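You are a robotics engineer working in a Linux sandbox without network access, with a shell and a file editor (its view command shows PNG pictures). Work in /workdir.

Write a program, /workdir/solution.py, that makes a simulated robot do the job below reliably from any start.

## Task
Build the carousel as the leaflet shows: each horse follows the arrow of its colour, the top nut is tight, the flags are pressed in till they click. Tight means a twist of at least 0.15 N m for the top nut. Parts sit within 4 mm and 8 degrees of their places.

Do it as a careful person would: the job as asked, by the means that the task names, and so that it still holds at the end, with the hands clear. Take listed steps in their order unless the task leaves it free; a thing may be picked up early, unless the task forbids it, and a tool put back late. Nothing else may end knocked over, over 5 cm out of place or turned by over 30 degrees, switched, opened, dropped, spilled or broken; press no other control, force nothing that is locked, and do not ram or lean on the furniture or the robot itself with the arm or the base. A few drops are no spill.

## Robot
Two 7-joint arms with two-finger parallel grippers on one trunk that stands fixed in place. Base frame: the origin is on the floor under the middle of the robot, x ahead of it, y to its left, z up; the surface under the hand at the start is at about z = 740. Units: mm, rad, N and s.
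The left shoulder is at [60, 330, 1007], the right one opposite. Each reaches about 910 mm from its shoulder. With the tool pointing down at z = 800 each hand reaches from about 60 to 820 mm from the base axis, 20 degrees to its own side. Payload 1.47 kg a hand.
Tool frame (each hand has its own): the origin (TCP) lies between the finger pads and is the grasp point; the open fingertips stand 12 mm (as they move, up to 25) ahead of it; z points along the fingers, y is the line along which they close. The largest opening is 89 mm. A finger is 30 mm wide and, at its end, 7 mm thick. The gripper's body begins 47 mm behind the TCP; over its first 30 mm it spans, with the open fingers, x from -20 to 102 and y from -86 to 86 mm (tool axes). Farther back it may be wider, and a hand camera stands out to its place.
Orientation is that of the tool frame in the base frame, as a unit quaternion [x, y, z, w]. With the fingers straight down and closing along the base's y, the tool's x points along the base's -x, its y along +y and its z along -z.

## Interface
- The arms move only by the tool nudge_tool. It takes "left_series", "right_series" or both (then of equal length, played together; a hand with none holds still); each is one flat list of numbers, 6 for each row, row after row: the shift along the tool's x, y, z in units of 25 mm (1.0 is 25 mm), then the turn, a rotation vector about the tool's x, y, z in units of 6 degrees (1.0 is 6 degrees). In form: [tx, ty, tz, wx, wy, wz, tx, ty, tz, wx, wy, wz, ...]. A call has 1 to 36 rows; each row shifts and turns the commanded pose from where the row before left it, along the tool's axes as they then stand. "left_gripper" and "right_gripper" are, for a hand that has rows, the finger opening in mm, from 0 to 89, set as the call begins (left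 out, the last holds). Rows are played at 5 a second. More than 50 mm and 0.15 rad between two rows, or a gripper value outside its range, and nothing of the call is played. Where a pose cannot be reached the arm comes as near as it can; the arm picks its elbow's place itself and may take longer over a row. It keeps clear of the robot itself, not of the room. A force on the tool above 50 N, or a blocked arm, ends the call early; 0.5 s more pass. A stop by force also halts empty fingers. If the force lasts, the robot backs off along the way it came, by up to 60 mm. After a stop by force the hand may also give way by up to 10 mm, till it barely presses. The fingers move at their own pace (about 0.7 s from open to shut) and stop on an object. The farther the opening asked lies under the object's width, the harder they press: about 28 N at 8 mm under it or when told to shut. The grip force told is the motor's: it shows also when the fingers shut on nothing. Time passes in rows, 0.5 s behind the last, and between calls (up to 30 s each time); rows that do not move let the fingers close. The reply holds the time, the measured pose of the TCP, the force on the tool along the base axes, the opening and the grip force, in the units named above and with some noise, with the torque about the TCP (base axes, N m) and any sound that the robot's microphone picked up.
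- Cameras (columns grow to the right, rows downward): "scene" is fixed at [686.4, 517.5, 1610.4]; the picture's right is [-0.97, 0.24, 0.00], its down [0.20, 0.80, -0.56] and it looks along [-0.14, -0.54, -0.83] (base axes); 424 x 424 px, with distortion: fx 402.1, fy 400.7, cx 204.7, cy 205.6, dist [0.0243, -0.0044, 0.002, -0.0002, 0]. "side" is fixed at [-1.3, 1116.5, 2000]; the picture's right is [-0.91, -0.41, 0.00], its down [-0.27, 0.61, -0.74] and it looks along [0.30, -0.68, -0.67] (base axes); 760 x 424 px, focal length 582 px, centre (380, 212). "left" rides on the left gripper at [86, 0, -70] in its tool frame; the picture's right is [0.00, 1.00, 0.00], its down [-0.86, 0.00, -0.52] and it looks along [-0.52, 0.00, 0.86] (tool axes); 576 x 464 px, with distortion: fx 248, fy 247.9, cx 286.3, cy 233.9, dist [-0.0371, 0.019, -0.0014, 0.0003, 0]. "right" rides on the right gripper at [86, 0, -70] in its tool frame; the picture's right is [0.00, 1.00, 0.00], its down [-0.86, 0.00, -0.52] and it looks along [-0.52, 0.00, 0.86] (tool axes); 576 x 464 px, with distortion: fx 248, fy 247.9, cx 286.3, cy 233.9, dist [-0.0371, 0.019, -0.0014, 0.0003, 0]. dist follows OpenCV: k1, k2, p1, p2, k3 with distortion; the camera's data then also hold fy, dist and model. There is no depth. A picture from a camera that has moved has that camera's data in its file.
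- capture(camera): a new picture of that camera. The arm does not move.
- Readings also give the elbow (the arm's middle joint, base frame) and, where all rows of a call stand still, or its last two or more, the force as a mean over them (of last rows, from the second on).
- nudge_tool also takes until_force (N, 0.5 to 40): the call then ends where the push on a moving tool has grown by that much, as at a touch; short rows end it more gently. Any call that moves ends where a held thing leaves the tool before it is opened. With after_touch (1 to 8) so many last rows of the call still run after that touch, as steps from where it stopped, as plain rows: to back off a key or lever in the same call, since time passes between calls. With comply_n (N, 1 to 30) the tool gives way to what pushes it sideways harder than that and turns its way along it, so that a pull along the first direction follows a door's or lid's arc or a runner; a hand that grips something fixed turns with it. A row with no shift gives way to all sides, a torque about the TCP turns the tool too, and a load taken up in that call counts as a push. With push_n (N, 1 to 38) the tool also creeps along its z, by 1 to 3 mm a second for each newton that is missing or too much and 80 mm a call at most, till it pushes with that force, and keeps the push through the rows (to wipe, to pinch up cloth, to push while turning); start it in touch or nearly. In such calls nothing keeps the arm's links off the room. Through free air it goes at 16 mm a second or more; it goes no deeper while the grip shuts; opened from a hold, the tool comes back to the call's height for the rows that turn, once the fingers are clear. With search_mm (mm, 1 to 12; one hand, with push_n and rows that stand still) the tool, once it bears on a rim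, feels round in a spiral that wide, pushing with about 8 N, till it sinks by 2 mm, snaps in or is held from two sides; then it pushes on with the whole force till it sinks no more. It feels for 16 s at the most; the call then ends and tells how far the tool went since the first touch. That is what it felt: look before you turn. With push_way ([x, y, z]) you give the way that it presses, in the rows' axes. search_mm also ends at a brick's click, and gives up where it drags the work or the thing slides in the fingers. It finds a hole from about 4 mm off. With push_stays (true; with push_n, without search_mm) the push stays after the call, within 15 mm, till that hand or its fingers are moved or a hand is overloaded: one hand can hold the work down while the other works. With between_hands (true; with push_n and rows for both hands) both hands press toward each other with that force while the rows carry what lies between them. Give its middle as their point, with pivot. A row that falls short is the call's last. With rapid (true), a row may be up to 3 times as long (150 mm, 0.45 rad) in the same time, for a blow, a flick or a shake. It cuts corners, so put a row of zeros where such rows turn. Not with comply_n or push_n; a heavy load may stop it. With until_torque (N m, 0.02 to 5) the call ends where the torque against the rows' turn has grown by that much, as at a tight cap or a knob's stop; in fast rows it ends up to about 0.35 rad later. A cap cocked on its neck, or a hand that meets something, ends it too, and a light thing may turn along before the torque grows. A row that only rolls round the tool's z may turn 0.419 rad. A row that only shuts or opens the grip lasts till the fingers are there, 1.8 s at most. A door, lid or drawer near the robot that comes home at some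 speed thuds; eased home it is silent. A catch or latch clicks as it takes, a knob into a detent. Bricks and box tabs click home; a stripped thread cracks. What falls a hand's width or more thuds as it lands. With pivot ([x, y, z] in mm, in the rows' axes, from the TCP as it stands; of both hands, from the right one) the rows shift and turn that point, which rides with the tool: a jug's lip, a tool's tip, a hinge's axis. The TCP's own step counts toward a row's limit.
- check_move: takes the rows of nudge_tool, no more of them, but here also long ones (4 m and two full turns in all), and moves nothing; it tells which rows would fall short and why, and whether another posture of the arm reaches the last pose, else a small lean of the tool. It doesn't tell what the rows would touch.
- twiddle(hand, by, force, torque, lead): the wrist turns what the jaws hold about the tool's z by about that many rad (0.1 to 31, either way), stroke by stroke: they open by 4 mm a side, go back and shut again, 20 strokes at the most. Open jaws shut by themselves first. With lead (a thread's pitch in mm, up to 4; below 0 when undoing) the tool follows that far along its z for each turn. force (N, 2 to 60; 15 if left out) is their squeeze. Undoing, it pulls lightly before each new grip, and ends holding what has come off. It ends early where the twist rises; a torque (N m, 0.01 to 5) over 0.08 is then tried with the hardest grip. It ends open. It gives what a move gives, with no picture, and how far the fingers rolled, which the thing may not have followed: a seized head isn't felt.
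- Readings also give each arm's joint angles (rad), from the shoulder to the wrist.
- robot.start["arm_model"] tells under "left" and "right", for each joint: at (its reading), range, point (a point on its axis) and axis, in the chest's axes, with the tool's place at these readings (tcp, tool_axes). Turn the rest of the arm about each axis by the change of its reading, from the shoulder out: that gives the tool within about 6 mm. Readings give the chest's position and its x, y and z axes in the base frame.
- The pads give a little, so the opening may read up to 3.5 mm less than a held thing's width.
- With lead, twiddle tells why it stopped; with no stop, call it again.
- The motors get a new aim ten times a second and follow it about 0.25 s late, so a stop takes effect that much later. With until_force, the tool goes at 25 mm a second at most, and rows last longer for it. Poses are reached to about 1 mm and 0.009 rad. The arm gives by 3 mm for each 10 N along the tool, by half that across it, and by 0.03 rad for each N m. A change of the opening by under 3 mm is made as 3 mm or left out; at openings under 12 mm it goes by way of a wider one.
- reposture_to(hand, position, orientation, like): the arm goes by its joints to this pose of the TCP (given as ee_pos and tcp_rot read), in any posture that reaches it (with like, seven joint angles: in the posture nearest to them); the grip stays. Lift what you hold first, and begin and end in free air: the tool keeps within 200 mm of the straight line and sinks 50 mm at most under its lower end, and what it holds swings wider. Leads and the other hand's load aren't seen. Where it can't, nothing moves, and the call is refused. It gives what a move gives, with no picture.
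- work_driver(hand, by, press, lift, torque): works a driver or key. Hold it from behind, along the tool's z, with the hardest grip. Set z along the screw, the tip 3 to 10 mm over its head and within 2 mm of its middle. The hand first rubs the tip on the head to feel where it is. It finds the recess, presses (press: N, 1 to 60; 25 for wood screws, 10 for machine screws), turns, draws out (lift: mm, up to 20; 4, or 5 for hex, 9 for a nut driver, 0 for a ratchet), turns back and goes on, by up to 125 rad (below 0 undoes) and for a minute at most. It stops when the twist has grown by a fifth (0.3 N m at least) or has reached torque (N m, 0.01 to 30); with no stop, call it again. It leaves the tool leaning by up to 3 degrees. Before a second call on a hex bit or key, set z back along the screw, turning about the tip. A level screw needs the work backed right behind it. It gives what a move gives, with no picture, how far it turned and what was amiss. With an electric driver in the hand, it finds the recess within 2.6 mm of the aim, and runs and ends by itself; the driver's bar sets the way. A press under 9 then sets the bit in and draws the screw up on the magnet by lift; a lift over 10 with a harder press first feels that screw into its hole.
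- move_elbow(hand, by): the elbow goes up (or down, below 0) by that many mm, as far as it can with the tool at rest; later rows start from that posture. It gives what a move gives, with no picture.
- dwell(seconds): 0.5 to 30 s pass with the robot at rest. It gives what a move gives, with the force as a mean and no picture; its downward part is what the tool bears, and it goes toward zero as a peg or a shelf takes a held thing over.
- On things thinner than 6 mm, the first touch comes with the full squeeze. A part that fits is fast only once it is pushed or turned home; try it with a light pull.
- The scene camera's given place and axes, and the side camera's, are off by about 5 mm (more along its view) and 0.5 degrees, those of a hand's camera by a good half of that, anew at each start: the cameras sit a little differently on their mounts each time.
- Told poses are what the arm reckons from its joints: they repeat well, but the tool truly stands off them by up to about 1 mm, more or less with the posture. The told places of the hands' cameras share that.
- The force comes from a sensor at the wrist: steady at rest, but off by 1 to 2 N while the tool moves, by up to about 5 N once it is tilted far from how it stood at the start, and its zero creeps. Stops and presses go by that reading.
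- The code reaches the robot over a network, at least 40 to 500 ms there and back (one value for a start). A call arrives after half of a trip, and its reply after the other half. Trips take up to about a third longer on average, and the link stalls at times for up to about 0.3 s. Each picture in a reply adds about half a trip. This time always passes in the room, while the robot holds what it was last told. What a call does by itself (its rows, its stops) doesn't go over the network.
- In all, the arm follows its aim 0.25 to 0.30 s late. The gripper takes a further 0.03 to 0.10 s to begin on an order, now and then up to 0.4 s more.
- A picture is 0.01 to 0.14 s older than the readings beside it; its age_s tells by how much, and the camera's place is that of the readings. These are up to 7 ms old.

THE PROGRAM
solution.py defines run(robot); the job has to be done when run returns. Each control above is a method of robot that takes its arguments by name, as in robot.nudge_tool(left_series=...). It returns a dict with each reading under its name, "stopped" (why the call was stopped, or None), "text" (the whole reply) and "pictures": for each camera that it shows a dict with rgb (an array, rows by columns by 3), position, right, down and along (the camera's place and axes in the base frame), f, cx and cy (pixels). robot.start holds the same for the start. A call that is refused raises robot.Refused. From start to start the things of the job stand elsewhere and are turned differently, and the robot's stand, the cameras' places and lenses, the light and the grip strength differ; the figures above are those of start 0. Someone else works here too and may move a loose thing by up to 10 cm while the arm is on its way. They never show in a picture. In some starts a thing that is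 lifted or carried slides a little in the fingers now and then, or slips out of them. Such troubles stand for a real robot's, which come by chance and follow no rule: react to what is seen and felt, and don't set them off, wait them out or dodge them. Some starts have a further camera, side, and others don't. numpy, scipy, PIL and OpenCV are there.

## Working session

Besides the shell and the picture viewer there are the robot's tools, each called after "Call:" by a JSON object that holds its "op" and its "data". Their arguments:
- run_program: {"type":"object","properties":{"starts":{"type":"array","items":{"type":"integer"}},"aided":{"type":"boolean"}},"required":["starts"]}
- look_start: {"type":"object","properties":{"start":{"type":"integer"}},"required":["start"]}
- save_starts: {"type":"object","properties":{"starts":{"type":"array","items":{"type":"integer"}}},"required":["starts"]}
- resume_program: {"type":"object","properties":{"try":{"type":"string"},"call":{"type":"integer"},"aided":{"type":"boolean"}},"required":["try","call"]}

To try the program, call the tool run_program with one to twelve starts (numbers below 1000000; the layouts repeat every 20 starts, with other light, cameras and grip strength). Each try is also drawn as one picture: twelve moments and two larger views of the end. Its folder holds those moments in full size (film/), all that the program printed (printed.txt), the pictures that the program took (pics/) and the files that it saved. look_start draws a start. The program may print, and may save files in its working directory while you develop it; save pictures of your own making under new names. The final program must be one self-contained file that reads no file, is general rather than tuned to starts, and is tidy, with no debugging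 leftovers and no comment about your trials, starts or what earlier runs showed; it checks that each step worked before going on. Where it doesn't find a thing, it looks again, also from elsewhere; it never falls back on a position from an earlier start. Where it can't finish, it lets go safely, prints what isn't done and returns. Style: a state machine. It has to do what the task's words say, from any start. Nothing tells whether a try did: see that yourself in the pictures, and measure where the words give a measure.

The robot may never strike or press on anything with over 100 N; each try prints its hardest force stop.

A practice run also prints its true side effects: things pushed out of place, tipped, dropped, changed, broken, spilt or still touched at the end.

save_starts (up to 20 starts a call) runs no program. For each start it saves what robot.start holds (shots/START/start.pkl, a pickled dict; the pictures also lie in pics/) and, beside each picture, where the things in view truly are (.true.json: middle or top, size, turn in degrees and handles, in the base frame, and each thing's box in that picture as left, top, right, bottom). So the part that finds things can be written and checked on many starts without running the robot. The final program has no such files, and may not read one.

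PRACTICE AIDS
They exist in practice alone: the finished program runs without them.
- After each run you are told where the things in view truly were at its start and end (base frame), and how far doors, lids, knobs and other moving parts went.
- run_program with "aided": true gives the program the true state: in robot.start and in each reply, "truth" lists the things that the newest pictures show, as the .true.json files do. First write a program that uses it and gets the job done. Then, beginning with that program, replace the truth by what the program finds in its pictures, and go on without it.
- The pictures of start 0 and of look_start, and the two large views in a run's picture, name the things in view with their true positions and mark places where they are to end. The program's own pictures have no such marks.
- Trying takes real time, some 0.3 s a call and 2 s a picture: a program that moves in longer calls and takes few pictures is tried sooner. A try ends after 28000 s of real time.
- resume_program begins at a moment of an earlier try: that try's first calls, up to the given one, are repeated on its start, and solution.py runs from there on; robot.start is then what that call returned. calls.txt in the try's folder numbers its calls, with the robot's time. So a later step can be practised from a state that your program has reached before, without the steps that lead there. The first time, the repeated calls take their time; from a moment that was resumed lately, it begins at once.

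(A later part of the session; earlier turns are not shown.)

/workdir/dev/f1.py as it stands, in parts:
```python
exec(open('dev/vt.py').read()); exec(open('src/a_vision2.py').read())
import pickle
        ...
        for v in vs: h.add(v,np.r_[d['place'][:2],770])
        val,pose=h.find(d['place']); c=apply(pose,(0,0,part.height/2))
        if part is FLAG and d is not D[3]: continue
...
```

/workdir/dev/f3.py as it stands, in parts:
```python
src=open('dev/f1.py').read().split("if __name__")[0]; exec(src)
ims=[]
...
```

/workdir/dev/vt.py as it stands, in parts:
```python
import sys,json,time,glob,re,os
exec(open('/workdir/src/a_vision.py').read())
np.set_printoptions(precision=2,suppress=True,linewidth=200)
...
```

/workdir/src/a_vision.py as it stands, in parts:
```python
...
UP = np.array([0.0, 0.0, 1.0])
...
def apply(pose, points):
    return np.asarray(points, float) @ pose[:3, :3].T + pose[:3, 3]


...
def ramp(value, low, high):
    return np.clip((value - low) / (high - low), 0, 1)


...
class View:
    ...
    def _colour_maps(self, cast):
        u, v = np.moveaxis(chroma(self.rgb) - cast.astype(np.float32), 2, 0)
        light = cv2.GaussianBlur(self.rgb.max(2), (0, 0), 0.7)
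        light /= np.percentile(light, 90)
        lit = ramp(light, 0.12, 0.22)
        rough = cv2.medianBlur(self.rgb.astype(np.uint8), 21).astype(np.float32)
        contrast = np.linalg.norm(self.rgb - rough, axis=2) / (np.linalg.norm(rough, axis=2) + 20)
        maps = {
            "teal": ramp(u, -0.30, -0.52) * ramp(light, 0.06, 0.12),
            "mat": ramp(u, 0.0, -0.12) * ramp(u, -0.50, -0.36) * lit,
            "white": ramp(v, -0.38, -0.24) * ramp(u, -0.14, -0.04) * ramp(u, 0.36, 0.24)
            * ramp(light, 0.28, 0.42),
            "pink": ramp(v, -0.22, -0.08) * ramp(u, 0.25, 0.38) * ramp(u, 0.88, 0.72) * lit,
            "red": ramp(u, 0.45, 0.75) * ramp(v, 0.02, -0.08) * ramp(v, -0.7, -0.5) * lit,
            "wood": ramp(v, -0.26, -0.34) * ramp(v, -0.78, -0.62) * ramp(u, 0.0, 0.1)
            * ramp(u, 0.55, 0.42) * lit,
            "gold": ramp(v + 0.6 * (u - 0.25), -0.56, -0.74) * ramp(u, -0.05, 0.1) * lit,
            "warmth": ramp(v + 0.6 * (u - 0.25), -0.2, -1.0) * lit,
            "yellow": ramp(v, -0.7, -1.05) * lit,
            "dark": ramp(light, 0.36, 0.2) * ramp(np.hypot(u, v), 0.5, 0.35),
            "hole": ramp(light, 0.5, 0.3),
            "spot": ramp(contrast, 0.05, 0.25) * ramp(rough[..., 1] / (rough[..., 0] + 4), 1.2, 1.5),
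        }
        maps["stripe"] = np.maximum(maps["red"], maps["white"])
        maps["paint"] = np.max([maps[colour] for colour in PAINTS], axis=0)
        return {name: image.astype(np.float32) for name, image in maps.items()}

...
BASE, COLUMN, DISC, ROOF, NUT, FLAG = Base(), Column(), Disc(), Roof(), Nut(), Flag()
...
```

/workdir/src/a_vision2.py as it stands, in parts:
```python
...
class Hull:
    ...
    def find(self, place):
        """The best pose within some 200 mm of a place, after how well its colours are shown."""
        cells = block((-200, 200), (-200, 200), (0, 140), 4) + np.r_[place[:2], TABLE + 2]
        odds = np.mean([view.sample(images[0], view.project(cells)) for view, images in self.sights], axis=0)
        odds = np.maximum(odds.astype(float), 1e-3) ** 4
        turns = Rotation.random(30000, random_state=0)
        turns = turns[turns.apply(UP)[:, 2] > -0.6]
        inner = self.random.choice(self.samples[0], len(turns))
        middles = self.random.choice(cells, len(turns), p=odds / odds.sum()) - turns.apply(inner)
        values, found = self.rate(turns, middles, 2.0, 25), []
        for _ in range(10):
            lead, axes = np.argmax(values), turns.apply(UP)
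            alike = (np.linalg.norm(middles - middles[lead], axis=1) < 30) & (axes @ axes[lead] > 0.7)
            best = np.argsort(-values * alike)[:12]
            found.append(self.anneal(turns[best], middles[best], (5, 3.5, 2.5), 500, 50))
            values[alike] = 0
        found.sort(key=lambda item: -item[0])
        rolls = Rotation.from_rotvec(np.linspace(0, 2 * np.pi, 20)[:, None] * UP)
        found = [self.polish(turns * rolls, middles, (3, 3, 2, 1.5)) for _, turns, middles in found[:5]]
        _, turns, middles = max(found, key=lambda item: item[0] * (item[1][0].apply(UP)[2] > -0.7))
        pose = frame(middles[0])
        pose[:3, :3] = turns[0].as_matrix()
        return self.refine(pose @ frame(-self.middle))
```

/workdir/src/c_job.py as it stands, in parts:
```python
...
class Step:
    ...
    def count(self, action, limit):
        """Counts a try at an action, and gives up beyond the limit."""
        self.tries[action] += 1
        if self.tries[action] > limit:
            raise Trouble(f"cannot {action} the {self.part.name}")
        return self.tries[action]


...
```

View /workdir/v/a.png

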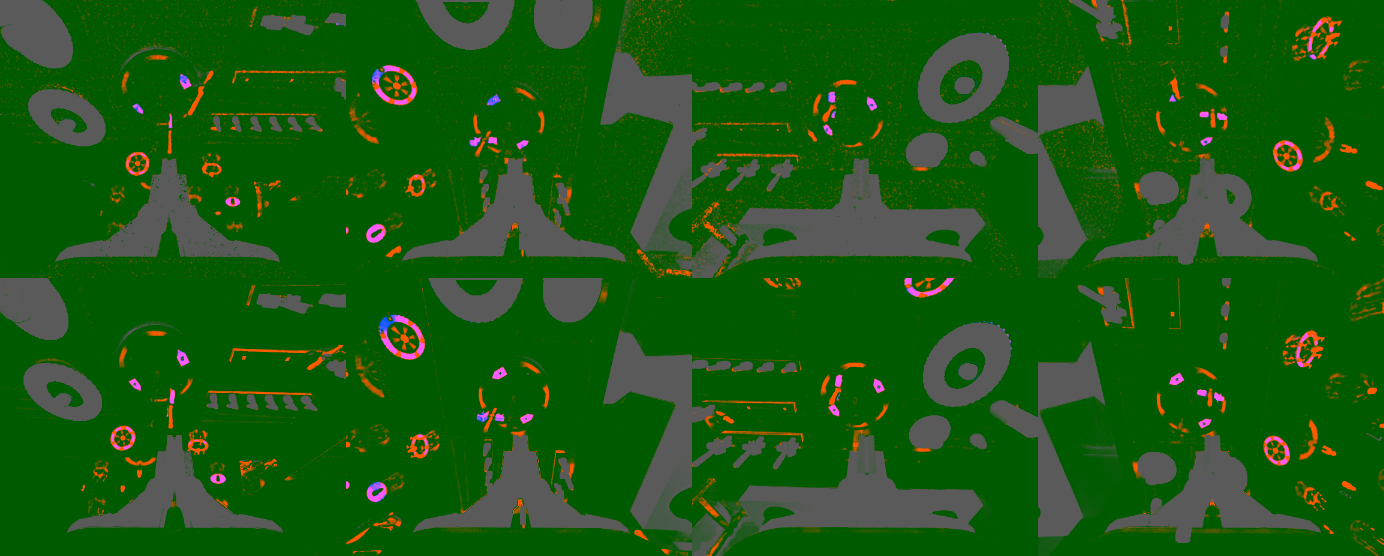

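```bash
cd /workdir && python3 - <<'E'
def rep(a,b):
    global s
    assert s.count(a)==1,a
    s=s.replace(a,b)
p='src/a_vision.py'; s=open(p).read()
rep('''ramp(v + 0.6 * (u - 0.25), -0.2, -1.0) * lit''','''ramp(v + 0.6 * (u - 0.25), -0.2, -1.0) * ramp(u, -0.45, -0.2) * lit''')
open(p,'w').write(s)
p='src/a_vision2.py'; s=open(p).read()
rep('''        odds = np.maximum(odds.astype(float), 1e-3) ** 4
        turns = Rotation.random(30000, random_state=0)
        turns = turns[turns.apply(UP)[:, 2] > -0.6]
''','''        odds = np.maximum(odds + 0.2, 1e-3).astype(float) ** 5 * np.exp(-np.sum((cells - place)[:, :2] ** 2, 1) / 130 ** 2)
        angles = self.random.uniform((0, -25, 0), (360, 125, 360), (40000, 3))
        turns = Rotation.from_euler("ZYZ", np.maximum(angles, 0), degrees=True)
''')
rep("for _ in range(10):","for _ in range(14):")
open(p,'w').write(s)
p='dev/f1.py'; s=open(p).read()
rep("c=apply(pose,(0,0,part.height/2))","c=apply(pose,(7*(part is FLAG),0,part.height/2))")
open(p,'w').write(s)
E
python3 dev/f1.py 0,1,2,3,4,5 | cut -c1-150
```

```text
0 white horse 0.75 c [574.54  90.86 793.83] tilt 30 | T ([574.0, 91.0, 794.0], 31) err [ 0.54 -0.14 -0.17] from 61 6.9s
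0 teal horse 0.64 c [638.79  39.09 820.27] tilt 1 | T ([639.0, 39.0, 819.0], 0) err [-0.21  0.09  1.27] from 40 6.9s
0 pink horse 0.77 c [512.58 150.09 802.06] tilt 0 | T ([512.0, 151.0, 800.0], 0) err [ 0.58 -0.91  2.06] from 30 6.7s
0 flag 0.71 c [679.6  120.65 761.52] tilt 127 | T ([678.0, 121.0, 759.0], 112) err [ 1.6  -0.35  2.52] from 24 3.9s
0 top nut 0.94 c [ 461.97 -254.85  756.45] tilt 122 | T ([463.0, -255.0, 761.0], 109) err [-1.03  0.15 -4.55] from 109 4.0s
0 roof 0.72 c [ 539.86 -106.6   777.99] tilt 104 | T ([535.0, -121.0, 770.0], 0) err [ 4.86 14.4   7.99] from 80 6.7s
0 canopy disc 0.94 c [ 662.79 -184.8   770.77] tilt 1 | T ([663.0, -185.0, 772.0], 0) err [-0.21  0.2  -1.23] from 1 6.6s
0 column 0.92 c [763.67  29.62 791.17] tilt 115 | T ([490.0, -244.0, 765.0], 90) err [273.67 273.62  26.17] from 210 5.1s
1 white horse 0.65 c [567.68 238.62 786.06] tilt 71 | T ([566.0, 245.0, 783.0], 110) err [ 1.68 -6.38  3.06] from 148 8.6s
1 teal horse 0.88 c [543.75 103.23 753.56] tilt 91 | T ([543.0, 103.0, 753.0], 90) err [0.75 0.23 0.56] from 68 6.8s
1 pink horse 0.85 c [591.44 125.87 759.31] tilt 96 | T ([592.0, 126.0, 758.0], 96) err [-0.56 -0.13  1.31] from 44 6.8s
1 flag 0.75 c [656.31 -87.34 750.16] tilt 85 | T ([657.0, -85.0, 753.0], 90) err [-0.69 -2.34 -2.84] from 100 4.0s
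1 top nut 0.85 c [ 580.91 -110.32  760.85] tilt 96 | T ([581.0, -110.0, 762.0], 86) err [-0.09 -0.32 -1.15] from 47 3.7s
1 roof 0.79 c [ 548.53 -172.46  777.93] tilt 28 | T ([546.0, -173.0, 781.0], 13) err [ 2.53  0.54 -3.07] from 87 6.6s
1 canopy disc 0.92 c [ 632.36 -109.6   779.12] tilt 8 | T ([632.0, -110.0, 780.0], 6) err [ 0.36  0.4  -0.88] from 82 6.9s
1 column 0.87 c [754.23  16.05 808.09] tilt 89 | T ([621.0, -240.0, 765.0], 90) err [133.23 256.05  43.09] from 148 4.0s
2 white horse 0.71 c [556.27  96.12 800.33] tilt 0 | T ([557.0, 96.0, 800.0], 0) err [-0.73  0.12  0.33] from 94 8.4s
2 teal horse 0.77 c [595.61 127.79 800.35] tilt 1 | T ([596.0, 128.0, 800.0], 0) err [-0.39 -0.21  0.35] from 32 8.6s
2 pink horse 0.71 c [623.91  57.29 819.24] tilt 1 | T ([624.0, 57.0, 819.0], 0) err [-0.09  0.29  0.24] from 27 7.8s
2 flag 0.69 c [640.16 100.56 766.2 ] tilt 61 | T ([640.0, 100.0, 767.0], 62) err [ 0.16  0.56 -0.8 ] from 92 4.7s
2 top nut 0.78 c [ 521.95 -294.6   761.51] tilt 82 | T ([522.0, -295.0, 762.0], 86) err [-0.05  0.4  -0.49] from 180 4.8s
2 roof 0.82 c [560.62 -86.31 778.62] tilt 42 | T ([557.0, -92.0, 780.0], 12) err [ 3.62  5.69 -1.38] from 70 6.9s
2 canopy disc 0.93 c [ 654.23 -136.43  773.89] tilt 7 | T ([654.0, -136.0, 776.0], 7) err [ 0.23 -0.43 -2.11] from 88 6.6s
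2 column 0.84 c [786.69  76.95 794.57] tilt 112 | T ([630.0, -170.0, 786.0], 84) err [156.69 246.95   8.57] from 141 4.3s
3 white horse 0.77 c [560.58 120.31 800.24] tilt 0 | T ([560.0, 121.0, 800.0], 0) err [ 0.58 -0.69  0.24] from 87 6.7s
3 teal horse 0.81 c [623.2   -3.8  772.26] tilt 92 | T ([623.0, -4.0, 772.0], 90) err [0.2  0.2  0.26] from 25 6.4s
3 pink horse 0.57 c [553.12 104.95 771.15] tilt 79 | T ([554.0, 104.0, 772.0], 81) err [-0.88  0.95 -0.85] from 28 6.7s
3 flag 0.49 c [691.28  21.41 748.75] tilt 86 | T ([693.0, 22.0, 753.0], 90) err [-1.72 -0.59 -4.25] from 111 4.3s
3 top nut 0.89 c [ 503.32 -257.28  763.22] tilt 13 | T ([505.0, -256.0, 766.0], 0) err [-1.68 -1.28 -2.78] from 86 4.2s
3 roof 0.70 c [ 546.11 -115.11  769.55] tilt 4 | T ([547.0, -115.0, 770.0], 0) err [-0.89 -0.11 -0.45] from 68 6.9s
3 canopy disc 0.91 c [ 632.21 -104.63  784.06] tilt 13 | T ([632.0, -105.0, 785.0], 14) err [ 0.21  0.37 -0.94] from 78 7.9s
3 column 0.91 c [765.18 -14.41 773.09] tilt 86 | T ([562.0, -270.0, 765.0], 90) err [203.18 255.59   8.09] from 150 4.5s
4 white horse 0.67 c [560.9  163.05 795.53] tilt 22 | T ([561.0, 162.0, 798.0], 19) err [-0.1   1.05 -2.47] from 97 7.6s
4 teal horse 0.59 c [519.21 236.14 769.33] tilt 111 | T ([572.0, 178.0, 800.0], 7) err [-52.79  58.14 -30.67] from 60 8.1s
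4 pink horse 0.71 c [632.03  47.5  819.19] tilt 0 | T ([632.0, 48.0, 819.0], 0) err [ 0.03 -0.5   0.19] from 26 9.6s
4 flag 0.65 c [560.53 -73.91 748.86] tilt 85 | T ([561.0, -74.0, 753.0], 90) err [-0.47  0.09 -4.14] from 32 5.4s
4 top nut 0.88 c [ 559.72 -115.75  763.42] tilt 15 | T ([562.0, -115.0, 766.0], 0) err [-2.28 -0.75 -2.58] from 56 5.7s
4 roof 0.83 c [ 524.18 -122.71  787.79] tilt 34 | T ([524.0, -124.0, 789.0], 26) err [ 0.18  1.29 -1.21] from 89 9.7s
4 canopy disc 0.96 c [643.05 -52.   776.1 ] tilt 15 | T ([643.0, -51.0, 777.0], 13) err [ 0.05 -1.   -0.9 ] from 48 8.4s
4 column 0.84 c [ 767.1  -174.02  792.29] tilt 103 | T ([598.0, -169.0, 765.0], 90) err [169.1   -5.02  27.29] from 134 6.1s
5 white horse 0.73 c [565.99 225.35 812.87] tilt 3 | T ([566.0, 225.0, 814.0], 3) err [-0.01  0.35 -1.13] from 97 7.9s
5 teal horse 0.70 c [635.64  46.65 818.07] tilt 0 | T ([636.0, 47.0, 819.0], 0) err [-0.36 -0.35 -0.93] from 37 7.2s
5 pink horse 0.73 c [587.7   87.31 818.08] tilt 0 | T ([588.0, 87.0, 819.0], 0) err [-0.3   0.31 -0.92] from 27 7.3s
5 flag 0.68 c [706.75  37.65 746.41] tilt 78 | T ([708.0, 34.0, 753.0], 90) err [-1.25  3.65 -6.59] from 130 4.7s
5 top nut 0.86 c [ 498.37 -260.42  761.94] tilt 13 | T ([500.0, -260.0, 766.0], 0) err [-1.63 -0.42 -4.06] from 92 4.4s
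5 roof 0.71 c [ 522.76 -141.08  767.98] tilt 1 | T ([524.0, -141.0, 770.0], 0) err [-1.24 -0.08 -2.02] from 76 8.3s
5 canopy disc 0.92 c [ 630.08 -106.28  771.36] tilt 6 | T ([629.0, -106.0, 776.0], 3) err [ 1.08 -0.28 -4.64] from 78 8.8s
5 column 0.97 c [ 673.55 -340.32  808.29] tilt 42 | T ([525.0, -291.0, 765.0], 90) err [148.55 -49.32  43.29] from 149 5.6s
```

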